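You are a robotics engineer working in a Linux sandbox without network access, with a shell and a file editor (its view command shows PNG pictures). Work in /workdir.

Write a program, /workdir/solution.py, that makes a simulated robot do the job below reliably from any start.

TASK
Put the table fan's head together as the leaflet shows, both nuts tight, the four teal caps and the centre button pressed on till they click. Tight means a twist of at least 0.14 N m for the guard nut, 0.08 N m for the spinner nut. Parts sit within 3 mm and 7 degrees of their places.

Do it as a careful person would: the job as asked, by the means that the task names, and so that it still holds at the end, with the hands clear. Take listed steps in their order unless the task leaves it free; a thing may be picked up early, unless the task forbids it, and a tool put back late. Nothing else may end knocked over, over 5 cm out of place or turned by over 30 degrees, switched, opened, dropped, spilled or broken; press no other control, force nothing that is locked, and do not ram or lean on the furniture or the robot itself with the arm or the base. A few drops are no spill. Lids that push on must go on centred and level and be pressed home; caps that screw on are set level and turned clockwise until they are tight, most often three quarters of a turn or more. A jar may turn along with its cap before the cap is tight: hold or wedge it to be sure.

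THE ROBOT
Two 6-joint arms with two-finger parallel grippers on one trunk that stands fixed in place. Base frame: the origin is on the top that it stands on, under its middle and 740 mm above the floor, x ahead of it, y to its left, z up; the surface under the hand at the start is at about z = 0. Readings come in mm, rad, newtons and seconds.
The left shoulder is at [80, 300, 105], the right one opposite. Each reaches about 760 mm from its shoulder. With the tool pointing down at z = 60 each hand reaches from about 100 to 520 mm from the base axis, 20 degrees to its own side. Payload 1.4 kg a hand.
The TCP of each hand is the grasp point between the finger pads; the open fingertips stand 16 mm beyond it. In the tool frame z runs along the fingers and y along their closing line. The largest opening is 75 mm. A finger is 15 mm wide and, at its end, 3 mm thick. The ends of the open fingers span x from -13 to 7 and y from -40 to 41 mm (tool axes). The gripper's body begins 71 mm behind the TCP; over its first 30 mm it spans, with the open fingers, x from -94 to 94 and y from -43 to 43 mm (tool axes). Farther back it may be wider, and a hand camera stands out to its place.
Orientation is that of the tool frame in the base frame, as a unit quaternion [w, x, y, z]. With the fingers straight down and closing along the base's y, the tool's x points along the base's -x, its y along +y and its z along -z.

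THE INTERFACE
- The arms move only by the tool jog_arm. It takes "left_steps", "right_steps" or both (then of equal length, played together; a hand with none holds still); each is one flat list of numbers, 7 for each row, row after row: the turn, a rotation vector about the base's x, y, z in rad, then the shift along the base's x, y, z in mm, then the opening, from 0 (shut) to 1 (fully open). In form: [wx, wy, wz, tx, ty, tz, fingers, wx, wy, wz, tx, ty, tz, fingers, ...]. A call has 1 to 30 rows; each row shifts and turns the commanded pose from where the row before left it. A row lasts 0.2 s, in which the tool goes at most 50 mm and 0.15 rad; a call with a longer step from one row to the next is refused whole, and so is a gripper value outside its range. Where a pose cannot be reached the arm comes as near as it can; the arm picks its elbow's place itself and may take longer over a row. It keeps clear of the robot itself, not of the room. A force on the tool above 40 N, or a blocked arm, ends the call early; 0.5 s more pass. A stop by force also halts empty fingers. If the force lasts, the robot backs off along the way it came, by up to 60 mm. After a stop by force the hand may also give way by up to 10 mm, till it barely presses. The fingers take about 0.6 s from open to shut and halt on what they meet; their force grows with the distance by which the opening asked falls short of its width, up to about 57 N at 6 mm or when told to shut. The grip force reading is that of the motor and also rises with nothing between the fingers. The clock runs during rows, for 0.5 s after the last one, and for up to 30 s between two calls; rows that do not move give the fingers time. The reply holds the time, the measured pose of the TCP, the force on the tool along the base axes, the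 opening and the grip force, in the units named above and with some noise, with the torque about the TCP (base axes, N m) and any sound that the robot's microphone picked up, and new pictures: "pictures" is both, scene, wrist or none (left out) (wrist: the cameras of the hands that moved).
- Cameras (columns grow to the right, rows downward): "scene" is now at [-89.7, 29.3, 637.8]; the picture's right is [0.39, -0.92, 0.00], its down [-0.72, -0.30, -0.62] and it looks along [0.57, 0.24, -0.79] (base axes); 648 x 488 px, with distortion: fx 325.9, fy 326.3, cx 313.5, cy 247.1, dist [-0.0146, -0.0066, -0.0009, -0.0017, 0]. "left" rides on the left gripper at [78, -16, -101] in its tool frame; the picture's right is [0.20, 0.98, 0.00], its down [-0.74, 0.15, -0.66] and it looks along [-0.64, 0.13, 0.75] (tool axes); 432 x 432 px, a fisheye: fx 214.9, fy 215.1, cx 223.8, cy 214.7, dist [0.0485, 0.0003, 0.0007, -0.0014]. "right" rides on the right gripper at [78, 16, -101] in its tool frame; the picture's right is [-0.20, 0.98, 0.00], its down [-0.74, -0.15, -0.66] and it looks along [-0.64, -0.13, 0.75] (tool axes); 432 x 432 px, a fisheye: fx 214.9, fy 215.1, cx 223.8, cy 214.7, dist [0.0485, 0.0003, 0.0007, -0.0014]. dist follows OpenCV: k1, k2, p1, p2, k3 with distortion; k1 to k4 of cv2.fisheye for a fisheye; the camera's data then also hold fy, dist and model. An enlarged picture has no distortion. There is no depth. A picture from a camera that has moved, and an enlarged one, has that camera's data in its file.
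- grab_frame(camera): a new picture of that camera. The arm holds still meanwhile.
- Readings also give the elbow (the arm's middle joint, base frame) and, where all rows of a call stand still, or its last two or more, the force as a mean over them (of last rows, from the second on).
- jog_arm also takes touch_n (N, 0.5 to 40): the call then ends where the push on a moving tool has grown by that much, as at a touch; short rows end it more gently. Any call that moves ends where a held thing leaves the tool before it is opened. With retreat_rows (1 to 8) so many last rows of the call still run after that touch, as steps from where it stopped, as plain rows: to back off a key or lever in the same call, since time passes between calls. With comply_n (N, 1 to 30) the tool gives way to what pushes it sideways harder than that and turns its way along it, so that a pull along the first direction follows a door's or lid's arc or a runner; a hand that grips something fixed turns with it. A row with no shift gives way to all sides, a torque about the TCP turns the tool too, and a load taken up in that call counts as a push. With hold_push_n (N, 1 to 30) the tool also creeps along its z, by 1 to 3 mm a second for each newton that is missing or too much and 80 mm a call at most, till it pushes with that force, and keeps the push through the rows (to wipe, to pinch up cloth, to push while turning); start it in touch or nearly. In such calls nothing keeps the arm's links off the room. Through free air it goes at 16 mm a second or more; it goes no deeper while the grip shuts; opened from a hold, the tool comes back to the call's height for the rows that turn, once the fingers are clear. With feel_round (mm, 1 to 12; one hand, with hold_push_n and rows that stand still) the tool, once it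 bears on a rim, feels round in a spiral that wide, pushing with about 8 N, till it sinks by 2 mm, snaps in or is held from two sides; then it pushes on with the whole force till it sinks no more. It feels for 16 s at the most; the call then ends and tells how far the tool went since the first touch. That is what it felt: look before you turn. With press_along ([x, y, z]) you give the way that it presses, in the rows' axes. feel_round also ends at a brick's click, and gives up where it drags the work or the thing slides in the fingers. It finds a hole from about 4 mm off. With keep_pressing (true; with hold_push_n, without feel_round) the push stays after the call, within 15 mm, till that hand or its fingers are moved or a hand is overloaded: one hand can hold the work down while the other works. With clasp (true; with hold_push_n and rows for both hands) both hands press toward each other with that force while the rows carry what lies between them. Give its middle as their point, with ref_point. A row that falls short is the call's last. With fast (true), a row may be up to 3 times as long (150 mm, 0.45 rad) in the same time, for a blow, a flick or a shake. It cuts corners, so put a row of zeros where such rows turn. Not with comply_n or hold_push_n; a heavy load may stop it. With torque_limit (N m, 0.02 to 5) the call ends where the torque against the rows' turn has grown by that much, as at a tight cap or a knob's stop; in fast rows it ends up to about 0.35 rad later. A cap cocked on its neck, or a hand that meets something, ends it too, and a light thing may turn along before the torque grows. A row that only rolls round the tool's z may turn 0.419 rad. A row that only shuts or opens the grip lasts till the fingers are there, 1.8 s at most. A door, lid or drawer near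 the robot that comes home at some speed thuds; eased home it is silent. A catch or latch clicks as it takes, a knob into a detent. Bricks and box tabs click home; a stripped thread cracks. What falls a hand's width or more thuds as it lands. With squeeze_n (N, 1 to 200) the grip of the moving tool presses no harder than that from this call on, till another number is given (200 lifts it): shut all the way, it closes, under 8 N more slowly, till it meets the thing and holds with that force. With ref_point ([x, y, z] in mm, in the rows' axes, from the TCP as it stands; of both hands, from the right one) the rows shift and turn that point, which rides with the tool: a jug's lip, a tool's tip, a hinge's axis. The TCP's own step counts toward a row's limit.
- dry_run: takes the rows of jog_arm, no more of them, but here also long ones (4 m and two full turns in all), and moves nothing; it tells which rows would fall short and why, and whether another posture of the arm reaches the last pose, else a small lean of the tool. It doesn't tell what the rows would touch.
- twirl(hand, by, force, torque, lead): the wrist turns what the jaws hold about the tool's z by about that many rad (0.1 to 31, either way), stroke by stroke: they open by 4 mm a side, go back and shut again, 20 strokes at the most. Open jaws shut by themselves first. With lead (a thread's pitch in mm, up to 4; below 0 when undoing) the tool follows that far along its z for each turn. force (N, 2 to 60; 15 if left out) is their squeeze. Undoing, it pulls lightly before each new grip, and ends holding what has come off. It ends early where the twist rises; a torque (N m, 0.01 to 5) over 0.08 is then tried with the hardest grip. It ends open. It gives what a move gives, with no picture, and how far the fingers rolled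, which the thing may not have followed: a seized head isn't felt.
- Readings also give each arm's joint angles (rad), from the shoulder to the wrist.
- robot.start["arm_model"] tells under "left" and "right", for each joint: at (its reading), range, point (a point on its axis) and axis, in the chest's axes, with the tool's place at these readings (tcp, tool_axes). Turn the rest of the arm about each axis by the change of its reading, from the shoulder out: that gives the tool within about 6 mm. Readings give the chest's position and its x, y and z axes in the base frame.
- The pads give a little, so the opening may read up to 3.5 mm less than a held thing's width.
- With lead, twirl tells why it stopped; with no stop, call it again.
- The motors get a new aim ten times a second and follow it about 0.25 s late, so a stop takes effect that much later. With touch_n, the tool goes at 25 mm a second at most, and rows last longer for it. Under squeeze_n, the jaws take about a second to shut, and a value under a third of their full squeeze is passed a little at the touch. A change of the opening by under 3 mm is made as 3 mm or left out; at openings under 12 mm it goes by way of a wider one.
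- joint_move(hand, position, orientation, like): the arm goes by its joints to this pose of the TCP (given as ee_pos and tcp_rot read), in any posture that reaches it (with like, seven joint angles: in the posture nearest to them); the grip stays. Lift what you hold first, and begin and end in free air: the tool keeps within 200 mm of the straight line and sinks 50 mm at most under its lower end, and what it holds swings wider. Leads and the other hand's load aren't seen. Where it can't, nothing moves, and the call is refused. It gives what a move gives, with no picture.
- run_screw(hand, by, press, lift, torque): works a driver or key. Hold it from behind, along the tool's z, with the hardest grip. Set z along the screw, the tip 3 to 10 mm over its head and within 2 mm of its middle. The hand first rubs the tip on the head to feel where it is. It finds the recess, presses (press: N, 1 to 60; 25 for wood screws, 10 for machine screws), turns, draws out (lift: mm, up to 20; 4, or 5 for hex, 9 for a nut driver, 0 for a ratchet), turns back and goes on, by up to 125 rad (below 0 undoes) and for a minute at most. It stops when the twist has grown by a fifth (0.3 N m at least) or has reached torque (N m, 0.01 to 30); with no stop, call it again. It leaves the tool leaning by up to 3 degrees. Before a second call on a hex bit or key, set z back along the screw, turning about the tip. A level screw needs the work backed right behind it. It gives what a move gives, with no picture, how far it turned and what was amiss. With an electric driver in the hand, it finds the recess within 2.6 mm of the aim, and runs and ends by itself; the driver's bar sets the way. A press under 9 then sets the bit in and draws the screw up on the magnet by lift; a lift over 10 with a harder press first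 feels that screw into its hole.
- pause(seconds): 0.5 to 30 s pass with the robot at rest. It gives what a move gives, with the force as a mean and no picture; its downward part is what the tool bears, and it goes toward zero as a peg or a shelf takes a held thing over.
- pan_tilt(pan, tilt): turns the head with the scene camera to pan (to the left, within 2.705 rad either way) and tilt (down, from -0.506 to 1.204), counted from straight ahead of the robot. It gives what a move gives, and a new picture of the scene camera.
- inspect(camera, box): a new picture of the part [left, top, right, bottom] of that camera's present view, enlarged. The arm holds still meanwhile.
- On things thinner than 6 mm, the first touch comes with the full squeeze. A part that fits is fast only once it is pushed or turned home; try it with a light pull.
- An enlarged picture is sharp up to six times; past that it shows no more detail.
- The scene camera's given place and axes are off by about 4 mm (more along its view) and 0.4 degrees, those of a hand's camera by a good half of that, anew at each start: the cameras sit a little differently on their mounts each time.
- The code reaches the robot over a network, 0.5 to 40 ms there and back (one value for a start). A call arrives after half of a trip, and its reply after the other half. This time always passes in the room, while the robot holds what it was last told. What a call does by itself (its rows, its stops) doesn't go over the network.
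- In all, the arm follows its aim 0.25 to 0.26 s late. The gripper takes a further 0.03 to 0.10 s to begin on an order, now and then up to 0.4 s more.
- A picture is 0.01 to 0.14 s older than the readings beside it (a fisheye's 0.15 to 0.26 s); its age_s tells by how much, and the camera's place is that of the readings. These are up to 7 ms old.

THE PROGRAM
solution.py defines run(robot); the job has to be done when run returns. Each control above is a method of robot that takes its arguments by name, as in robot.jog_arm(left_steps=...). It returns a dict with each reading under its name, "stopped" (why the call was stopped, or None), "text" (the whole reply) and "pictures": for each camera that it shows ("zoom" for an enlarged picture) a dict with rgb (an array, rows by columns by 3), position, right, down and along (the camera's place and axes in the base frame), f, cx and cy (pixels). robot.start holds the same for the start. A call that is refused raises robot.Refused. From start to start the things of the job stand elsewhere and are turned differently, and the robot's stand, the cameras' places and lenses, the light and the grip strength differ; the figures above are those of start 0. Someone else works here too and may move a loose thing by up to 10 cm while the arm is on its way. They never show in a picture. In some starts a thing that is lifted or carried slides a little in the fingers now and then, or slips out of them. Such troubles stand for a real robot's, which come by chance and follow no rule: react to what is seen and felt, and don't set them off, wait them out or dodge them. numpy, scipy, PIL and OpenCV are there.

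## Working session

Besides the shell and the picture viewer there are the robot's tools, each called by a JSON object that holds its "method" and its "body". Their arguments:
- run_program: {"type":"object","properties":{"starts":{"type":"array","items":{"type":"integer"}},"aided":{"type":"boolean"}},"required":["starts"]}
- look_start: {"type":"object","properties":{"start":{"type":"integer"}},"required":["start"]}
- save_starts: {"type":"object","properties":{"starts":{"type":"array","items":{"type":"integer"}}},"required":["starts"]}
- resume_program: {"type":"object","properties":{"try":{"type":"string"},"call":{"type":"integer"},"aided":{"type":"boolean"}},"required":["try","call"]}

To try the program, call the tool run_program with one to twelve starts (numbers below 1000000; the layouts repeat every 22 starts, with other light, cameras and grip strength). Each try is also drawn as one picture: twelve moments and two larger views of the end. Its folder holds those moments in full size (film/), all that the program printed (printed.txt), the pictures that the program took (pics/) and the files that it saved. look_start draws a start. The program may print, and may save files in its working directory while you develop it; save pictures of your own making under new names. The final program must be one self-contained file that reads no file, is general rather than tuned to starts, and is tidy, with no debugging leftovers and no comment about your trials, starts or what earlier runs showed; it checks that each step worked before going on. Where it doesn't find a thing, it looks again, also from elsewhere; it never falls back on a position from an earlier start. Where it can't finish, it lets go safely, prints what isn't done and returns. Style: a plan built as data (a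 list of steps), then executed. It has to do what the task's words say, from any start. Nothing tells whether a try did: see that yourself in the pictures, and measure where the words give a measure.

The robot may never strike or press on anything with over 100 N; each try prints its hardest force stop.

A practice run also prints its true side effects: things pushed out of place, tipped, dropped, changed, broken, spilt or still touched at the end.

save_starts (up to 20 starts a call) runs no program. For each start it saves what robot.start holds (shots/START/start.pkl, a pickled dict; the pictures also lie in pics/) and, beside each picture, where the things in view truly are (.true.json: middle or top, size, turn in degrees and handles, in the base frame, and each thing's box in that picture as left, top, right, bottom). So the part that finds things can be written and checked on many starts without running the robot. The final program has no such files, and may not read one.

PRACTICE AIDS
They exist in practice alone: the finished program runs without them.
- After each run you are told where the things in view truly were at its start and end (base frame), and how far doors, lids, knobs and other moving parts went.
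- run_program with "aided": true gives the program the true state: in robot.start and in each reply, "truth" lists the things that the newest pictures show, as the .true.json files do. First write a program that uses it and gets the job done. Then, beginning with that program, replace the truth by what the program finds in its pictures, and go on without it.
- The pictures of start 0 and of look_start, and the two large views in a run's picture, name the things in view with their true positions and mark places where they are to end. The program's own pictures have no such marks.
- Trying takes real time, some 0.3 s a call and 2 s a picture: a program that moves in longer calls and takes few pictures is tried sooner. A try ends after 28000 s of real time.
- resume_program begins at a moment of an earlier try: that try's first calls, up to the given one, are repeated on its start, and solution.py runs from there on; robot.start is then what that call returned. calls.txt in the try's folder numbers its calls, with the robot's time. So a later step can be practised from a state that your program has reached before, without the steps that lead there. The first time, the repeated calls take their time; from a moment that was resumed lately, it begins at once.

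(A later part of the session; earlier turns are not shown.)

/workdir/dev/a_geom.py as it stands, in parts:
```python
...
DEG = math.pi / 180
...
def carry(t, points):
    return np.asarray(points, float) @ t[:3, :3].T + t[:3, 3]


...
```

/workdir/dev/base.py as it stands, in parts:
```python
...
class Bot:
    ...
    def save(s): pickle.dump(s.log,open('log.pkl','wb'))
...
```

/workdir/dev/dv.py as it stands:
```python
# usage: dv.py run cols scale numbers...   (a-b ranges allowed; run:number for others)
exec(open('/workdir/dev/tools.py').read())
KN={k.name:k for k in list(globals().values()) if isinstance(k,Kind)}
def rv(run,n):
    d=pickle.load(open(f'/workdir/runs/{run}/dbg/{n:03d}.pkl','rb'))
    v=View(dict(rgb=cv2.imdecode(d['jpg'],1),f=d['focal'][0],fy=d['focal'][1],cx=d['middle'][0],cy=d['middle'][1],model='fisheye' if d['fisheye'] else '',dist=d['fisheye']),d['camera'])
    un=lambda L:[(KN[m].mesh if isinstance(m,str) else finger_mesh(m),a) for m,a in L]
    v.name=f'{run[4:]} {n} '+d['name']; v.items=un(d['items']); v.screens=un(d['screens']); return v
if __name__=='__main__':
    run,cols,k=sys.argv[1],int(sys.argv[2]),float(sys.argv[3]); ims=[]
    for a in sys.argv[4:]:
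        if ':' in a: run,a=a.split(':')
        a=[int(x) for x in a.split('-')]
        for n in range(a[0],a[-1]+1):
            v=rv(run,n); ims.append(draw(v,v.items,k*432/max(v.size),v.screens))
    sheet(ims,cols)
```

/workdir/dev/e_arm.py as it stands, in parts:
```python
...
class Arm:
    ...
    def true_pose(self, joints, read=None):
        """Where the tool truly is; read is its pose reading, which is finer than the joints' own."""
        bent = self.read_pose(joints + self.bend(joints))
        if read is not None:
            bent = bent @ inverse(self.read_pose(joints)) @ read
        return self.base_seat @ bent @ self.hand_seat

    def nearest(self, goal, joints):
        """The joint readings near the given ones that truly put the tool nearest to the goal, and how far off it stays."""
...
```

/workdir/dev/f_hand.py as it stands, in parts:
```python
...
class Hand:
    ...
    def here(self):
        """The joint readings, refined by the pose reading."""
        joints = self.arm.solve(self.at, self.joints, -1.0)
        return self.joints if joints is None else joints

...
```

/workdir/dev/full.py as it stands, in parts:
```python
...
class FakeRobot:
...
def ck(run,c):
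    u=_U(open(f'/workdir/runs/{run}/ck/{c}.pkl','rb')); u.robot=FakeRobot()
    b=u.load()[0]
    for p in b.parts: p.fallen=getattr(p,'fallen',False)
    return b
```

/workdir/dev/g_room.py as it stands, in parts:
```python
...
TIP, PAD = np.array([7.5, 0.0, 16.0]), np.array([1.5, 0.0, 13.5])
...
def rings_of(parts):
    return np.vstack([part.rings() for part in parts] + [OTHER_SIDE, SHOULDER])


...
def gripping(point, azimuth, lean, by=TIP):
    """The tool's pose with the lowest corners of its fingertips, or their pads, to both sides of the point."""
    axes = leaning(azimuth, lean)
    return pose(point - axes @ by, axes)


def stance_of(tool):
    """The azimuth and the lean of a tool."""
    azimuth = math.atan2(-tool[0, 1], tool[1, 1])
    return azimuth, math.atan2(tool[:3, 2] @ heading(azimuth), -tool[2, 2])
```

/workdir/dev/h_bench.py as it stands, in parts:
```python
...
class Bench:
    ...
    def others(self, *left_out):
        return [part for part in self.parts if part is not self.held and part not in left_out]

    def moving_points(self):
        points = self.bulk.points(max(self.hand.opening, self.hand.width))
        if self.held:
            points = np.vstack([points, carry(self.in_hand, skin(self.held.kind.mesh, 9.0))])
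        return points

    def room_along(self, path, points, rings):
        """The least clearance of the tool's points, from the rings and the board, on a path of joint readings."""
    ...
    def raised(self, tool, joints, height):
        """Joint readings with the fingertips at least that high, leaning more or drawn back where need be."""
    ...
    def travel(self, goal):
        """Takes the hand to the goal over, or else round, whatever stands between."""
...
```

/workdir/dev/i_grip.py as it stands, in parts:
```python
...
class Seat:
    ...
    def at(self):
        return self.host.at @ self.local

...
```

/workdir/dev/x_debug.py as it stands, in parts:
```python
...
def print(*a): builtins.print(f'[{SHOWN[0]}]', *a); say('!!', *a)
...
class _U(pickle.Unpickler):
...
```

```bash
cd /workdir; sed -n '615,634p' runs/055_start100/calls.txt | cut -c1-700; ls runs/055_start100/film; python dev/dv.py 055_start100 3 1.0 188-193
```

```text
615 944.2 s jog_arm
616 944.3 s inspect
617 944.4 s inspect
618 948.6 s jog_arm
619 950.3 s jog_arm
620 952.1 s jog_arm
621 953.8 s jog_arm
622 956.0 s jog_arm
623 957.0 s jog_arm
624 957.9 s jog_arm
625 958.9 s jog_arm
626 960.2 s jog_arm
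627 965.5 s dry_run
628 966.0 s dry_run
629 967.7 s jog_arm
630 968.8 s pause
631 969.8 s pause
632 970.8 s jog_arm
633 971.7 s jog_arm
634 973.0 s jog_arm
00_0s.png
01_45s.png
02_92s.png
03_169s.png
04_270s.png
05_434s.png
06_629s.png
07_783s.png
08_965s.png
09_1253s.png
10_1542s.png
11_1894s.png
```

View /workdir/pics/m.png

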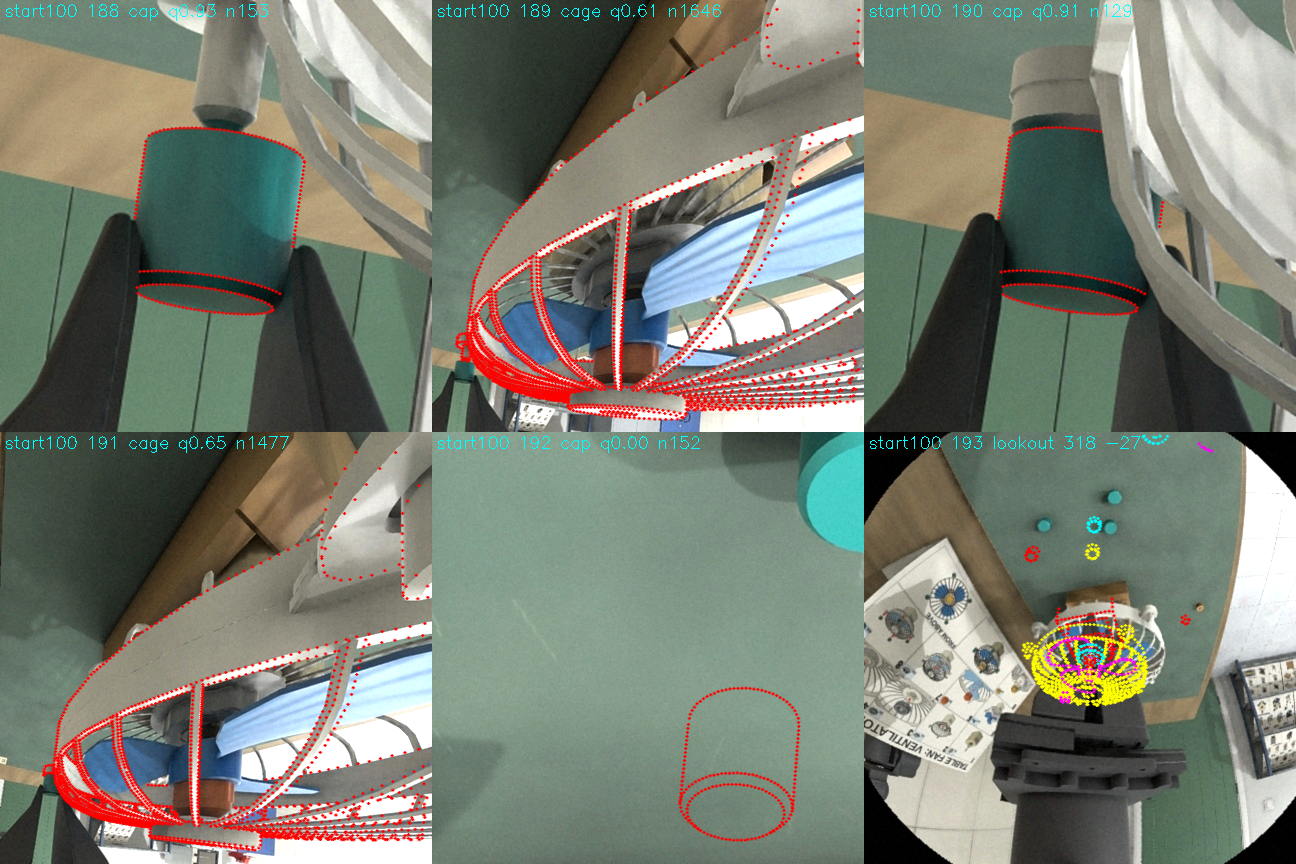

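```bash
cd /workdir; cat dev/i_grip.py
```

```text
# ---------------------------------------------------------------- taking parts and putting them down

HELD = (1.5, 1.5, 1.5, 0.04, 0.04, 0.04)
SLID = (5, 5, 5, 0.2, 0.2, 0.2)
LEANS = np.array([0, 8, 16, 22, 26, 30, 33, 37, 41, 45, 47, 49, 52, 55, 56.3, 57.5, 59, 61]) * DEG
OVERTURNED, TUMBLE_LEANS = 55 * DEG, np.array([-34, -22, 0, 22, 37, 48]) * DEG
NOSE, DRAW = np.array([1.5, 0.0, 16.0]), 60.0


class Grip:
    """Where the fingertips take a part (one of the points, in its frame), how wide it is there, and the best and the
    greatest lean at which it can be fitted.

    The fingers open by so much beyond that width to take the part, and to let go of it.
    """

    def __init__(self, points, width, lean, squeeze, spare=(14.0, 14.0), most=90):
        self.points, self.width, self.squeeze = np.array(points, float), width, squeeze
        self.lean, self.most = lean * DEG, most * DEG
        self.opening, self.parting = width + np.array(spare)


GRIPS = {
    REAR_GUARD: Grip([at + 36.7 * UP for at in PIN_PLACES], 6, 41, 200, (22, 22)),
    GUARD_NUT: Grip([(0, 0, 3.5)], 39, 30, 30),
    SPACER: Grip([(0, 0, 3)], 15, 30, 25),
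    PROPELLER: Grip([(0, 0, 13), (0, 0, 15), (0, 0, 17)], 30, 33, 40),
    SPINNER_NUT: Grip([(0, 0, 3)], 25, 37, 30),
    FRONT_GUARD: Grip([(0, 0, 37.5)], 44, 33, 40),
    CAP: Grip([(0, 0, 9.4)], 15, 33, 25, (11, 6), 49),
    BUTTON: Grip([(0, 0, 9)], 34, 33, 35),
}


class Seat:
    """Where a part belongs on its host.

    On its way down the part passes gates (height over the seat, how closely it must be lined up there) with the push (N);
    it lies by itself at the height rest. turns are the angles at which it fits, if not at all; swing is how the hand
    had best be turned there.
    """

    def __init__(self, host, place, gates, rest=0.0, push=2.0, turns=(), swing=0.0):
        self.host, self.local, self.gates, self.rest, self.push = host, pose(place), gates, rest, push
        self.turns, self.swing, self.rise = np.array(turns) * DEG, swing * DEG, gates[0][0] + 8
        self.keyed, self.part, self.failures = bool(turns), None, 0

    @property
    def at(self):
        return self.host.at @ self.local

    def receive(self, part, height=0.0, angle=0.0):
        """From now on the part counts as sitting here, that high and turned by about the angle."""
        part.host, part.local = self.host, self.local @ upright(height * UP, angle - self.keyed * wrap(angle, 90 * DEG))


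def spot_seat(at, turns=()):
    """A seat on the bare board."""
    return Seat(Part(None, at), (0, 0, 0), [(6, 2.0)], turns=turns)


def awkwardness(at):
    """How far a part that is let go of in this pose is from standing upright; on its side it is half way there."""
    return np.interp(tilt_of(at) / DEG, (0, 30, 55, 90, 135, 180), (0, 20, 150, 80, 250, 170))


class Handler(Finder):
    """Takes parts and carries them."""

    def merit(self, tool, rise, points, rings, least=3.0, best_swing=0.0, margin=0.03):
        """How well the tool can stand here and rise; None if it cannot."""
        merit = 0.0
        for height in (rise, 0):
            joints = self.arm.solve(shifted(tool, height * UP), self.arm.home, margin)
            if joints is None:
                return None
            merit += np.interp(self.arm.room(joints), (-0.25, 0.03, 0.25), (-12, 0, 3))
        there, rings = carry(tool, points), rings[rings[:, 5] > carry(tool, TIP)[2] - 1]
        low = there[np.linalg.norm(there - carry(tool, TIP), axis=1) > 60, 2].min() - BOARD
        room = min(low, *(clearance(there + height * UP, rings, 12) for height in (0, 15, 30, 50, 75)))
        swing = wrap(stance_of(tool)[0] - self.arm.bearing(tool[:3, 3]))
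        merit += 0.4 * (clearance(there, SHOULDER, 30) - 30)
        return merit + room - (4.5 if best_swing else 1.5) * abs(swing - best_swing) if room > least else None

    def set_ways(self, part, in_hand, seat):
        """The tool's poses that put a part on its seat, the best first, each with its merit; one in the hand needs less to spare."""
        turns, ease = seat.turns, float(self.held is part)
        if not seat.keyed:
            turns = self.arm.bearing(seat.at[:3, 3]) - stance_of(seat.at @ inverse(in_hand))[0] + np.arange(-75, 76, 7.5) * DEG
        rings = rings_of(self.others(part))
        points, rings = self.bulk.points(GRIPS[part.kind].parting), rings[rings[:, 5] > seat.at[2, 3] + 2]
        ways = []
        for tool in (seat.at @ upright((0, 0, 0), angle) @ inverse(in_hand) for angle in turns):
            merit = self.merit(shifted(tool, seat.rest * UP), seat.rise - seat.rest, points, rings, -1.8 - 2 * ease, seat.swing, -0.1 - 0.1 * ease)
            view = clearance(np.linspace(carry(tool, TIP), (tool @ self.hand.mount)[:3, 3], 30)[4:], rings, 4.0)
            if merit is not None and view > -4.5 - 3 * ease:
                ways.append((merit + 1.5 * (view - 4), tool))
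        return best_first(ways)

    def grips(self, part, rings, leans=LEANS):
        """The tool's poses that take a part, the best first, each with its merit."""
        grip, ways = GRIPS[part.kind], []
        points = self.bulk.points(grip.opening)
        for point, higher in zip(carry(part.at, grip.points), grip.points[:, 2] - grip.points[0, 2]):
            if part.tipped:
                azimuths = math.atan2(part.at[1, 2], part.at[0, 2]) + np.array([0, math.pi])
            else:
                azimuths = self.arm.bearing(point) + np.arange(-75, 76, 15) * DEG
            for tool in (gripping(point, azimuth, lean) for azimuth in azimuths for lean in leans):
                merit = self.merit(tool, 8, points, rings, margin=-0.17)
                if merit is not None:
                    lean = stance_of(inverse(part.at) @ tool)[1]
                    ways.append((merit - (0.3 * abs(lean - grip.lean) + 3 * max(0, lean - grip.most)) / DEG - 1.5 * higher, tool))
        return best_first(ways)

    def ways_to_take(self, part, seat):
        """The tool's poses that take the part so that it can be put on the seat, the best first, each with its merit."""
        ways, onward = [], {}
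        for merit, tool in self.grips(part, rings_of(self.others(part))):
            in_part = inverse(part.at) @ tool
            key = len(onward) if seat.keyed else (round(stance_of(in_part)[1] / DEG), round(carry(in_part, TIP)[2]))
            if key not in onward:
                onward[key] = self.set_ways(part, inverse(in_part), seat)
            ways += [(merit + further, tool) for further, _ in onward[key][:1]]
        return best_first(ways)

    def first_allowed(self, ways):
        """The best of the ways to take a part that the robot agrees to, or None."""
        for merit, tool in ways[:30]:
            low = self.arm.nearest(tool, self.arm.home)[0]
            high = self.raised(tool, low, 100)
            if high is not None and self.allowed([self.hand.here(), high, low]):
                say('way', f'merit {merit:.1f}', np.array(stance_of(tool)) / DEG, f'elbow {low[2]:.2f}', carry(tool, TIP))
                return tool
        return None

    def reach_for(self, part, tool):
        """Lowers the open fingers round the part by sight; tells whether it was where the tool's pose takes it."""
        hand, planned, tip = self.hand, part.at, carry(tool, TIP)
        point = min(GRIPS[part.kind].points, key=lambda point: np.linalg.norm(carry(planned, point) - tip))
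        hand.opening = GRIPS[part.kind].opening
        self.travel(self.arm.true_pose(self.raised(tool, self.arm.nearest(tool, self.arm.home)[0], tip[2] + 32)))
        for reach, rise in ((12, 15), (4, 0)):
            if not self.sight_lying(part, reach):
                self.rise(20)
                self.search(part)
                return False
            move = carry(part.at, point) - carry(planned, point)
            goal = shifted(tool, move + rise * UP)
            if np.linalg.norm(move) > 8 or tilt_of(inverse(planned) @ part.at) > 15 * DEG or self.arm.nearest(goal, hand.joints)[1] > 0.1 + rise / 5:
                return False
            hand.settle(goal, *((2.0, 3.0) if rise else (0.7, 1.0)))
        return True

    def pick_up(self, part, tool):
        """Grips the part with the tool in that pose and lifts it; tells whether it did."""
        hand, grip = self.hand, GRIPS[part.kind]
        if not self.reach_for(part, tool):
            return False
        state(self, ' down')
        hand.set_fingers(0, squeeze_n=grip.squeeze)
        state(self, ' shut')
        if abs(hand.width - grip.width + 1) > 3:
            hand.set_fingers(grip.opening)
            self.rise(22)
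            return False
        if part.kind is SPACER and not part.fallen and part.place[2] > BOARD + PEG_SHOULDER / 2 and not self.all_of(PEG):
            self.parts.append(Part(PEG, pose(np.r_[part.place[:2], BOARD])))
        self.held, self.in_hand, self.came_from, part.fallen = part, inverse(hand.at) @ part.at, part.at, False
        self.check_grip()
        hand.glide(shifted(hand.at, 15 * UP), 6.0)
        self.check_hold()
        return True

    def take(self, part, seat):
        """Takes the part and lifts it; where no grip suits the seat, the part is first put in a handier place or pose."""
        for _ in range(8):
            if tilt_of(part.at) > OVERTURNED:
                self.tumble(part)
            elif (tool := self.first_allowed(self.ways_to_take(part, seat))) is not None:
                if self.pick_up(part, tool):
                    return
            elif seat.host.kind is not None and self.grips(part, rings_of(self.others(part))):
                self.move_aside(part, seat)
            else:
                self.draw_out(part)
        raise Trouble(f"no way to take the {part.kind.name}")

    def has_hold(self):
        return self.held is not None and self.hand.width > 0.55 * GRIPS[self.held.kind].width - 1.5

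    def check_grip(self):
        if not self.has_hold():
            raise Trouble(f"the {self.held.kind.name} is not between the fingers")

    def check_hold(self):
        """Finds how the held part sits in the fingers; gives the picture in which that showed."""
        part, hand = self.held, self.hand
        self.check_grip()
        part.at = hand.at @ self.in_hand
        fit, view = self.sight(part, 3, HELD)
        if fit.quality < LOOKS[part.kind].trusted:
            guesses = [hand.at @ pose(TIP, turn([0, angle * DEG, 0])) @ pose(-TIP) @ self.in_hand for angle in (0, -7, 7, -15, 15, -25, 25)]
            fit, view = max((fit, view), self.sight(part, 10, SLID, guesses), key=lambda found: found[0].quality)
        say(' held', f'{fit.quality:.2f}', gap(fit.at, part.at) * K6, hand.width)
        if fit.quality > 0.3:
            part.at, self.in_hand = fit.at, inverse(hand.at) @ fit.at
        return view

    def bring(self, seat):
        """Carries the held part to above its seat; gives the angle at which it is to go on."""
        for _, tool in self.set_ways(self.held, self.in_hand, seat)[:5]:
            above = shifted(tool, seat.rise * UP)
            if self.allowed([self.hand.here(), self.arm.nearest(above, self.arm.home)[0], self.arm.nearest(tool, self.arm.home)[0]]):
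                say('bring', np.array(stance_of(tool)) / DEG, self.arm.nearest(tool, self.arm.home)[0])
                self.travel(above)
                return yaw_of(inverse(seat.at) @ tool @ self.in_hand)
        raise Trouble(f"no way to set the {self.held.kind.name}")

    def release(self):
        """Opens the fingers and lifts them off."""
        part, hand = self.held, self.hand
        part.at, self.held = hand.at @ self.in_hand, None
        hand.set_fingers(GRIPS[part.kind].parting)
        state(self, ' open')
        self.rise(22)

    def is_handy(self, part, others):
        """Whether the part can be taken well from where it lies, even with the guards on."""
        cage = Part(CAGE, pose(REAR_GUARD_FOOT * UP), self.housing)
        if np.linalg.norm((part.place - cage.place)[:2]) < CAGE.radius + part.kind.radius + 3:
            return False
        ways = self.grips(part, rings_of(others + [cage]), LEANS[4:10])
        return bool(ways) and ways[0][0] > 7

    def suits(self, part, spot, seat):
        """Whether the part can be put on the spot, and taken from there well, also for the seat if one is given."""
        if not (self.set_ways(part, self.in_hand, spot) if self.held is part else self.ways_to_take(part, spot)):
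            return False
        lying, part.at = part.at, spot.at
        handy = part.kind.radius > 60 or self.is_handy(part, self.others(part)) and (seat is None or self.ways_to_take(part, seat))
        part.at = lying
        return bool(handy)

    def bare_places(self, part):
        """Places on the bare board with room for the part, the nearest and the roomiest first."""
        radius = part.kind.radius
        bare = band_mean(self.bare.astype(np.float32), 0, min(radius, 40) + 12) > 0.97
        distance = np.linalg.norm(GRID - self.arm.pivots[0, :2], axis=-1)
        places = GRID[bare & (distance > 270) & (distance < 600)][::7]
        room = np.min([np.linalg.norm(places - other.place[:2], axis=1) - radius - (115 if other is self.housing else other.kind.radius)
                       for other in self.others(part)], 0)
        cost = np.linalg.norm(places - (self.came_from if self.held is part else part.at)[:2, 3], axis=1) - 6 * np.minimum(room, 32)
        tried = []
        for place in places[room > 12][np.argsort(cost[room > 12])]:
            if len(tried) < 25 and all(np.linalg.norm(place - before) > 25 + 2 * len(tried) for before in tried):
                tried.append(place)
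                yield np.r_[place, BOARD]

    def free_spot(self, part, seat):
        """A seat on the bare board that suits the part: for a big one, the place that it came from."""
        if part.kind.radius > 60 and self.held is part:
            return spot_seat(upright(np.r_[self.came_from[:2, 3], BOARD], yaw_of(self.came_from)), (0,))
        for place in self.bare_places(part):
            if self.suits(part, spot := spot_seat(pose(place)), seat):
                return spot
        raise Trouble(f"no room on the board for the {part.kind.name}")

    def lay_down(self, tool):
        """Lowers the held part onto the board, with the tool in that pose, and lets go of it."""
        part, hand = self.held, self.hand
        hand.settle(shifted(tool, 4 * UP), 2.0, 1.5)
        tool[:2, 3] = hand.at[:2, 3]
        hand.follow([tool, tool], 3.0, [0, 0.7])
        state(self, ' put')
        self.release()
        if not self.sight_lying(part, 8):
            part.fallen = True
            self.search(part)

    def move_aside(self, part, seat=None):
        spot = self.free_spot(part, seat)
        say('aside', part.kind.name, part.place, spot.at[:3, 3])
        if self.held is not part:
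            self.take(part, spot)
        angle = self.bring(spot)
        self.check_hold()
        self.lay_down(spot.at @ upright((0, 0, 0), angle) @ inverse(self.in_hand))

    def turning_place(self, part, points, rings):
        """A bare place for the part, and an azimuth at which the hand can lean far both ways there."""
        for most, place in itertools.product(TUMBLE_LEANS[:-3:-1], (*self.bare_places(part), np.r_[part.ball[0][:2], BOARD])):
            ways = []
            for azimuth in self.arm.bearing(place) + np.arange(-90, 91, 15) * DEG:
                merits = [self.merit(gripping(place + 7 * UP, azimuth, lean, PAD), 35, points, rings) for lean in (TUMBLE_LEANS[0], most)]
                ways.append((None if None in merits else sum(merits), azimuth))
            if best_first(ways) and self.is_handy(Part(part.kind, pose(place)), self.others(part)):
                return place, best_first(ways)[0][1]
        raise Trouble(f"no room on the board to turn the {part.kind.name} over")

    def tumble(self, part):
        """Takes a part that has fallen over and lays it down again, turned toward upright by up to a quarter turn."""
        points, rings = self.bulk.points(GRIPS[part.kind].opening), rings_of(self.others(part))
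        place, facing = self.turning_place(part, points, rings)
        azimuths = math.atan2(part.at[1, 2], part.at[0, 2]) + np.arange(0, 360, 15 if abs(part.at[2, 2]) > 0.985 else 180) * DEG
        ways = []
        for tool in (gripping(part.ball[0], azimuth, lean, PAD) for azimuth in azimuths for lean in TUMBLE_LEANS):
            if (merit := self.merit(tool, 8, points, rings, margin=-0.17)) is not None:
                ways.append((merit - min(awkwardness(pose(rot=leaning(0, lean)) @ inverse(tool) @ part.at) for lean in TUMBLE_LEANS), tool))
        tool = self.first_allowed(best_first(ways))
        if tool is None:
            self.draw_out(part)
        elif self.pick_up(part, tool):
            ends = [lying(part.kind, place, leaning(facing, lean * DEG) @ self.in_hand[:3, :3]) for lean in range(-34, 58, 2)]
            for tool in (at @ inverse(self.in_hand) for at in sorted(ends, key=awkwardness)):
                if self.merit(tool, 14, points, rings) is not None:
                    say('tumble', place, np.array(stance_of(tool)) / DEG, tilt_of(tool @ self.in_hand) / DEG)
                    self.travel(shifted(tool, 14 * UP))
                    part.fallen = True
                    return self.lay_down(tool)
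            raise Trouble(f"no way to lay the {part.kind.name} down")

    def ways_to_draw(self, part):
        """Poses in which the shut hand, laid on its side, hooks behind the part or bears on it, the best first; each with its pull."""
        points, rings, ways = self.bulk.points(0.0), rings_of(self.others(part)), []
        top = np.r_[part.ball[0][:2], part.rings()[:, 5].max()]
        for swing, lean, roll, behind in itertools.product(range(-90, 91, 15), (45, 55), (-90, -60, 60, 90), (min(part.kind.radius, 17) + 4, 0)):
            out = -heading(self.arm.bearing(top) + swing * DEG)
            tool = pose(top - behind * out, leaning(self.arm.bearing(top) + swing * DEG, lean * DEG) @ turn([0, 0, roll * DEG])) @ pose(-NOSE)
            path = [self.arm.solve(shifted(tool, back * out + up * UP), self.arm.home, -0.1) for back, up in ((DRAW, 10), (0, 8), (0, 0), (DRAW, 0))]
            if all(joints is not None for joints in path) and (room := self.room_along(path, points, rings)) > 2:
                track = np.r_[top[:2], BOARD + 5] + np.linspace(15, 55, 5)[:, None] * out
                gain = min(math.dist(track[-1, :2], self.housing.place[:2]), 140) - max(math.dist(track[-1, :2], self.arm.pivots[0, :2]), 600)
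                bare = self.bare[np.linalg.norm(GRID - track[-1, :2], axis=-1) < 30].mean()
                room += min(clearance(track, rings, 90) - part.kind.radius, 5)
                ways.append((room + 0.3 * gain + 40 * bare + 15 * (behind > 0), (tool, DRAW * out, path)))
        return ((tool, pull) for _, (tool, pull, path) in best_first(ways)[:6] if self.allowed([self.hand.here(), *path]))

    def draw_out(self, part):
        """Draws a part that no grip reaches over the board, out from under the guard or nearer to the arm."""
        hand, planned = self.hand, part.ball[0]
        tool, pull = next(self.ways_to_draw(part), (None, None))
        if tool is None or planned[2] > BOARD + 30:
            raise Trouble(f"no way to get at the {part.kind.name}")
        say('draw', part.kind.name, part.place, pull, carry(tool, NOSE), tool[:3, :3].ravel())
        hand.opening = 0.0
        self.travel(away := shifted(tool, pull + 10 * UP))
        hand.settle(shifted(tool, pull / 2 + 10 * UP), 2.0, 2.0)
        if self.sight_lying(part, 12) and np.linalg.norm(part.ball[0] - planned) < 15:
            tool = shifted(tool, part.ball[0] - planned)
            hand.settle(shifted(tool, 7 * UP), 1.5, 1.5)
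            state(self, ' over')
            hand.sink(shifted(tool, -4 * UP), 1.0)
            state(self, ' on')
            hand.follow([shifted(hand.at, share * pull) for share in (0.25, 0.5, 0.75, 1.0)], 3.0, [0.7] * 4)
            state(self, ' drawn')
            part.at = shifted(part.at, 0.6 * pull)
            hand.ease()
            hand.glide(shifted(hand.at, 14 * UP), 4.0)
        hand.glide(away, 6.0)
        part.fallen = True
        self.search(part)

    def clear_the_way(self):
        """Moves those parts aside that the guards would put out of reach."""
        for part in list(self.parts):
            near = np.linalg.norm((part.place - self.housing.place)[:2]) < 160
            if near and part.kind in (GUARD_NUT, SPINNER_NUT, SPACER, CAP, BUTTON) and not self.is_handy(part, [self.housing]):
                self.move_aside(part)
```

```bash
cd /workdir; cat dev/full.py | head -40; python -c "
from PIL import Image
a=Image.open('runs/055_start100/film/08_965s.png'); print(a.size); a.resize((a.width*2,a.height*2),Image.LANCZOS).save('pics/m.png')"
```

```text
exec(open('/workdir/dev/tools.py').read())
_load('g_room','g_spot','h_bench','h_find','i_grip','j_fit','n_plan')
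_src=open('/workdir/dev/x_debug.py').read()
exec(_src[_src.index('class _U'):_src.index('def begin')])
K6 = np.array([1, 1, 1, 1 / DEG, 1 / DEG, 1 / DEG])
say=print
def show(*a,**k): pass
class FakeRobot:
    class Refused(Exception): pass
    def dry_run(s,**k): return dict(text='')
def ck(run,c):
    u=_U(open(f'/workdir/runs/{run}/ck/{c}.pkl','rb')); u.robot=FakeRobot()
    b=u.load()[0]
    for p in b.parts: p.fallen=getattr(p,'fallen',False)
    return b
(640, 400)
```

View /workdir/pics/m.png

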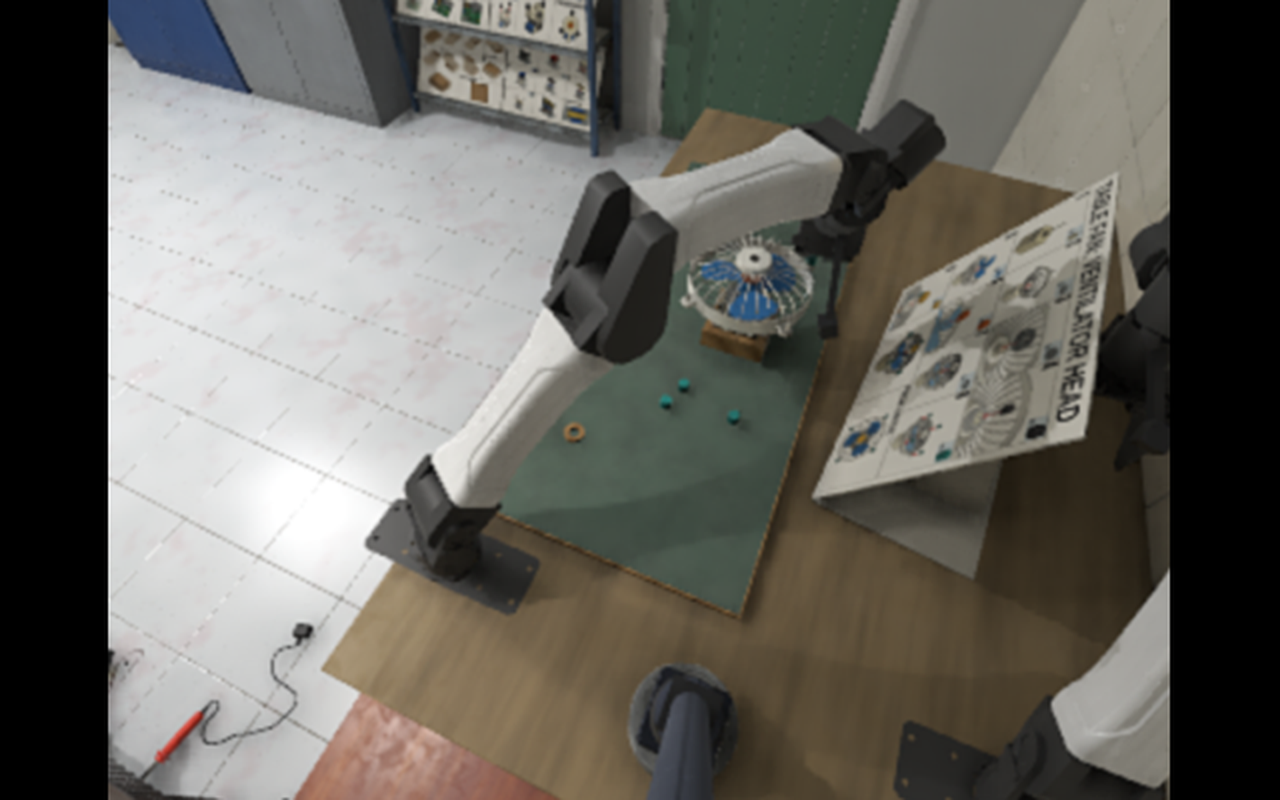

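```bash
cd /workdir; cat > dev/w7.py <<'EOF'
exec(open('/workdir/dev/full.py').read())
np.set_printoptions(precision=2,suppress=True,linewidth=200)
for c in (626,629):
    b=ck('055_start100',c); h=b.hand
    print(c,'tip',h.tip,'stance',np.array(stance_of(h.at))/DEG,'joints',h.joints,'aim',h.aim,'w',h.width,h.opening, 'F',h.force)
    print('cam',(h.at@h.mount)[:3,3]); print(h.reply['text'][:900])
    print('aim tip',carry(b.arm.true_pose(h.aim),TIP))
b=ck('055_start100',626); h=b.hand
print([ (p.kind.name,p.place) for p in b.parts])
points,rings=b.moving_points(),rings_of(b.others())
print('room',b.room_along([h.here(),h.here()],points,rings))
tool=gripping(np.array([370.41,141.39,20.89]),-27.07*DEG,33*DEG)
goal=b.arm.true_pose(b.raised(tool,b.arm.nearest(tool,b.arm.home)[0],20.89+32))
def drive(path,pace=20,**k):
    print('DRIVE',pace)
    for j in path: print('  ',carry(b.arm.true_pose(j),TIP),np.array(stance_of(b.arm.true_pose(j)))/DEG,j)
    rows,stops=h.rows([h.aim,*path],pace)
    for j in stops: 
        T=b.arm.true_pose(j); print('   row',carry(T,TIP),(T@h.mount)[:3,3],b.room_along([j,j],points,rings))
    raise SystemExit
h.drive=drive; h.opening=26
b.travel(goal)
EOF
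python dev/w7.py
```

```text
626 tip [566.12  37.51 119.21] stance [ 9.55 47.35] joints [0.61 0.79 0.82 0.85 2.11 0.58] aim [0.61 0.75 0.84 0.82 2.14 0.57] w 20.6 21 F [ 0.4  2.6 -2.9]
cam [434.11  -2.81 146.45]Traceback (most recent call last):
  File "/workdir/dev/w7.py", line 6, in <module>
    print('cam',(h.at@h.mount)[:3,3]); print(h.reply['text'][:900])
                                             ~~~~~~~^^^^^^^^
KeyError: 'text'
```

```bash
cd /workdir; sed -i "s/; print(h.reply\['text'\]\[:900\])//" dev/w7.py; python dev/w7.py; grep -n "stopped in row" runs/055_start100/printed.txt | cut -c1-600 | head -3; cat dev/x_debug.py
```

```text
626 tip [566.12  37.51 119.21] stance [ 9.55 47.35] joints [0.61 0.79 0.82 0.85 2.11 0.58] aim [0.61 0.75 0.84 0.82 2.14 0.57] w 20.6 21 F [ 0.4  2.6 -2.9]
cam [434.11  -2.81 146.45]
aim tip [569.15  39.32 138.7 ]
629 tip [535.78  61.99 124.45] stance [-3.45 48.6 ] joints [0.55 0.46 1.38 0.48 1.89 0.37] aim [0.54 0.46 1.38 0.48 1.89 0.37] w 25.5 26 F [ 1.8 -2.1 -2.9]
cam [397.62  53.97 149.76]
aim tip [535.78  61.99 124.45]
[('housing', array([501.3 , 104.46,  11.  ])), ('cage', array([501.3 , 104.46,  73.  ])), ('propeller', array([501.3 , 104.46,  98.  ])), ('guard nut', array([501.3 , 104.46,  76.  ])), ('spacer', array([501.3 , 104.46,  88.  ])), ('spinner nut', array([501.3 , 104.46, 118.  ])), ('cap', array([567.24,  41.75, 110.  ])), ('cap', array([335.43, 153.21,  11.64])), ('cap', array([350.65,  63.88,  12.47])), ('cap', array([370.41, 141.39,  11.49])), ('button', array([252.9 , 302.12,   9.66])), ('ring stand', array([244.39, 242.  ,   9.84])), ('peg', array([525.75, 265.33,  11.  ]))]
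room -0.9403428396461786
DRIVE 35.0
   [566.11  37.51 149.99] [ 9.55 52.35] [0.62 0.72 0.87 0.79 2.16 0.55]
   [370.41 141.39 150.  ] [-27.07  33.  ] [ 0.47 -0.04  1.75  0.84  1.55 -0.  ]
   [370.41 141.39  52.86] [-27.07  33.  ] [ 0.47 -0.01  2.11  0.45  1.56  0.  ]
   row [566.11  37.51 149.99] [432.21  -2.88 165.2 ] 20.567642238653654
   row [544.16  53.39 156.19] [408.56  24.05 179.57] 16.26869365978043
   row [519.64  69.44 160.58] [383.66  51.51 191.92] 14.468800266421262
   row [492.87  85.34 162.99] [357.79  79.11 201.84] 15.244162583547705
   row [464.18 100.77 163.24] [331.25 106.45 208.96] 19.383191558243823
   row [433.95 115.43 161.2 ] [304.33 133.16 212.97] 24.1991050699048
   row [402.55 129.05 156.81] [277.34 158.86 213.6 ] 30.0
   row [370.41 141.39 150.  ] [250.55 183.21 210.66] 30.0
   row [374.19 139.5  117.27] [254.35 181.31 177.97] 30.0
   row [374.17 139.51  84.71] [254.32 181.32 145.4 ] 30.0
   row [370.41 141.39  52.86] [250.55 183.21 113.52] 27.980551376707638
1:[191] press cap 2 on: the arm was stopped: stopped in row 7 (left hand): the force on the tool passed its limit at 47 N (the readings are from after the stop)
5:[462] press cap 2 on: the arm was stopped: stopped in row 9 (left hand): the force on the tool passed its limit at 40 N (the readings are from after the stop)

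import os, pickle, time, sys, types, glob, traceback, builtins
np.set_printoptions(formatter={'float': lambda v: f'{v:.2f}'}, linewidth=200)
K6 = np.array([1, 1, 1, 1 / DEG, 1 / DEG, 1 / DEG])
SHOWN = [0]; LOG = open('log.txt', 'w', buffering=1); T0 = time.time(); CURRENT = []
def say(*a): builtins.print(f'[{SHOWN[0]}]', *a, file=LOG)
def print(*a): builtins.print(f'[{SHOWN[0]}]', *a); say('!!', *a)
def show(view, items, name, fit=None, screens=()):
    os.makedirs('dbg', exist_ok=True); SHOWN[0] += 1
    names = {id(k.mesh): k.name for k in globals().values() if isinstance(k, Kind)}
    ref = lambda items: [(names.get(id(m), 2 * m.points[:, 1].__abs__().min()), a) for m, a in items]
    pickle.dump(dict(jpg=cv2.imencode('.jpg', view.rgb, [1, 97])[1], camera=view.camera, focal=view.focal, middle=view.middle, fisheye=view.fisheye,
                     name=name + (f' q{fit.quality:.2f} n{fit.count}' if fit else ''), items=ref(items), screens=ref(screens), truth=CURRENT[:]), open(f'dbg/{SHOWN[0]:03d}.pkl', 'wb'))
class Counter:
    def __init__(s, robot, n=0): s.r, s.n, s.start, s.Refused = robot, n, robot.start, robot.Refused
    def __getattr__(s, k):
        f = getattr(s.r, k)
        def g(**kw):
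            s.n += 1; r = f(**kw)
            if k in ('inspect', 'grab_frame'): CURRENT[:] = r.get('truth') or []
            if k in ('jog_arm', 'pause'):
                extra = [l[:110] for l in r['text'].split('\n') if l[:4] not in ('left', 'righ', 'ches', 'head', '') and l[:2] != 't:']
                if extra: say('   >>', extra)
            return r
        return g
def _module():
    m = types.ModuleType(__name__); m.__dict__.update(globals()); sys.modules[__name__] = m
class _P(pickle.Pickler):
    def persistent_id(s, o):
        if isinstance(o, Kind): return ('kind', o.name)
        if isinstance(o, Counter): return ('robot', '')
        if isinstance(o, HandBulk): return ('bulk', '')
class _U(pickle.Unpickler):
    def find_class(s, m, n):
        return globals()[n] if m in ('<run_path>', '__main__') else super().find_class(m, n)
    def persistent_load(s, p):
        return s.robot if p[0] == 'robot' else HandBulk() if p[0] == 'bulk' else {k.name: k for k in globals().values() if isinstance(k, Kind)}[p[1]]
def begin(b, name):
    b.hand.reply = dict(t=b.hand.reply['t'], left_gripper_force=0); os.makedirs('ck', exist_ok=True)
    _module(); _P(open(f'ck/{b.robot.n}.pkl', 'wb')).dump((b, b.robot.n, name)); say('==', name, 'call', b.robot.n, f't{b.hand.reply["t"]:.0f} wall{time.time() - T0:.0f} cpu{time.process_time():.0f}')
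def restore(robot, run, call):
    _module(); u = _U(open(f'/workdir/runs/{run}/ck/{call}.pkl', 'rb')); u.robot = Counter(robot)
    b, u.robot.n, name = u.load()
    for p in b.parts: p.fallen = getattr(p, 'fallen', False)
    b.arm.limits[2, 0] = 0.3; b.came_from = getattr(b, 'came_from', b.held and b.held.at)
    return b, name
def state(b, tag=''):
    h = b.hand; az, ln = stance_of(h.at)
    say(f'{tag} t{h.reply["t"]:.0f} tip', carry(h.at, TIP), f'az{az / DEG:.1f} lean{ln / DEG:.1f} w{h.width} g{h.reply["left_gripper_force"]}', 'F', h.force, 'M', h.moment)
_run = run
def run(robot):
    try: _run(Counter(robot))
    except Exception: print(traceback.format_exc()[-700:])
    say('== end', f'wall{time.time() - T0:.0f} cpu{time.process_time():.0f}')
def resume(robot, name, call, last=None):
    b, step = restore(robot, name, call)
    steps = preparation(b); names = [s[0] for s in steps]
    if step in names:
        if execute(b, steps[names.index(step):]): return
        step = None
    if not b.all_of(FRONT_GUARD):
        cage = b.all_of(CAGE)[0]; cage.kind = REAR_GUARD; b.parts.append(Part(FRONT_GUARD, np.eye(4))); steps = assembly(b); b.parts.pop(); cage.kind = CAGE
    else: steps = assembly(b)
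    names = [s[0] for s in steps]
    print(execute(b, steps[names.index(step) if step else 0:names.index(last) + 1 if last else None]))
    if not last: execute(b, [("withdraw", b.withdraw)])
```

```bash
cd /workdir; cat > dev/w8.py <<'EOF'
exec(open('/workdir/dev/full.py').read())
import glob,os,collections
np.set_printoptions(precision=1,suppress=True,linewidth=200)
R=collections.defaultdict(list)
for d in sorted(glob.glob('/workdir/runs/04[6-9]_*')+glob.glob('/workdir/runs/05*')):
    run=os.path.basename(d)
    for f in sorted(glob.glob(d+'/ck/*.pkl'),key=lambda f:int(os.path.basename(f)[:-4])):
        try:
            u=_U(open(f,'rb')); u.robot=FakeRobot(); b,c,name=u.load()
        except Exception as e: continue
        h=b.hand; lag=carry(b.arm.true_pose(h.aim),TIP)-h.tip
        R[name].append((lag[2],np.hypot(*lag[:2]),run,c,h.force))
for name,L in R.items():
    z=np.array([l[0] for l in L]); print(name,len(L),np.percentile(z,[0,50,90,98,100]), np.percentile([l[1] for l in L],[50,100]))
    for l in L:
        if l[0]>9 and 'find' not in name and 'clear the way' not in name and 'learn' not in name: print('      ',f'{l[0]:.1f} {l[1]:.1f}',*l[2:])
EOF
python dev/w8.py
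```

```text
find the housing 60 [-0.  0.  0.  0.  0.] [0. 0.]
learn the arm's errors 60 [-1.1  0.5  1.   1.3  2. ] [0.9 2.2]
find the parts 65 [-4.5 -0.8 -0.   0.5  0.7] [0.7 1.8]
clear the way for the guards 60 [-1.5 -0.1  0.9  1.5  1.7] [0.6 2.4]
put the rear guard on 62 [-0.2  3.9  5.2  6.2  7.7] [1.3 3.1]
start the guard nut 76 [-7.4 -2.9 -0.6  3.   3.9] [3.8 6.2]
tighten the guard nut 58 [-6.3 -0.8  2.7  4.6  4.8] [0.8 7.1]
put the spacer on 68 [-3.   0.8  2.6  3.8  4.8] [0.8 2.4]
put the propeller on 69 [-15.1  -0.7   3.9  10.9  11.6] [0.7 2.4]
       11.6 1.4 047_start28 383 [-3.   0.1 -0.2]
       10.9 0.6 047_start28 388 [ 1.6 -0.3 -0.1]
       10.9 2.3 051_start72 424 [ 0.3 -0.9 -0.5]
       9.7 1.3 051_start72 428 [-0.2 -0.3 -0.6]
start the spinner nut 60 [-7.  -0.9  2.5  4.6  5. ] [1.1 2.5]
tighten the spinner nut 55 [-10.4  -1.8   1.8   3.2   3.7] [0.8 9.6]
put the front guard on 57 [-6.   0.2  1.6  2.3  2.5] [0.8 2.2]
press cap 1 on 110 [-8.9 -3.7  5.8  7.9 10.6] [1.4 4.5]
       10.6 2.1 047_start23 660 [-0.8  0.2 -1.2]
press cap 2 on 54 [-8.2  0.4  9.8 18.9 19.5] [1.3 6.8]
       18.9 2.8 048_start53 678 [ 1.7  1.5 -4.1]
       18.6 2.1 051_start74 733 [ 5.2 -2.2 -0.9]
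       19.5 3.5 055_start100 626 [ 0.4  2.6 -2.9]
       10.2 3.2 055_start102 636 [ 0.8  0.7 -0.8]
       10.5 2.3 055_start95 627 [ 2.3 -2.2  0.7]
       18.7 3.0 055_start98 648 [ 3.8 -2.1 -0.3]
press cap 3 on 58 [-5.4 -0.3  3.1  5.   7.1] [0.9 7.5]
press cap 4 on 47 [-5.1  0.1  4.1  6.  17.4] [1.6 7.1]
       17.4 3.5 046_start15 781 [ 3.2 -1.4 -5.1]
press the centre button on 67 [-3.7  0.9  5.6 12.5 15. ] [1.  8.7]
       15.0 0.0 048_start2 923 [ 0.4  3.3 -1.3]
       11.8 7.3 048_start53 918 [-0.3 -0.3  0.2]
       12.6 8.7 048_start53 1013 [-1.   0.3  1.4]
       12.3 7.3 048_start53 1088 [-1.1  0.1  0.8]
take the hand clear 60 [-5.9 -2.5  4.  11.5 12.7] [1. 7.]
       12.4 7.0 048_start53 1129 [-0.9 -0.4  0.6]
       12.7 4.1 051_start72 436 [-2.8 -0.1 -1.9]
upset cap 3 [-0.   0.   1.3  1.6  1.6] [0.  1.9]
right cap 3 [2.6 2.9 3.5 3.6 3.6] [1.3 3. ]
upset spinner nut 2 [-0.1 -0.1 -0.  -0.   0. ] [0.4 0.7]
right spinner nut 1 [3. 3. 3. 3. 3.] [0.5 0.5]
upset spacer 1 [1.9 1.9 1.9 1.9 1.9] [1.2 1.2]
right spacer 1 [4. 4. 4. 4. 4.] [1.2 1.2]
upset guard nut 1 [0.4 0.4 0.4 0.4 0.4] [0.5 0.5]
upset button 2 [-0.3 -0.1 -0.  -0.   0. ] [0.4 0.7]
right button 2 [2.2 3.1 3.9 4.  4.1] [1.8 2.8]
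```

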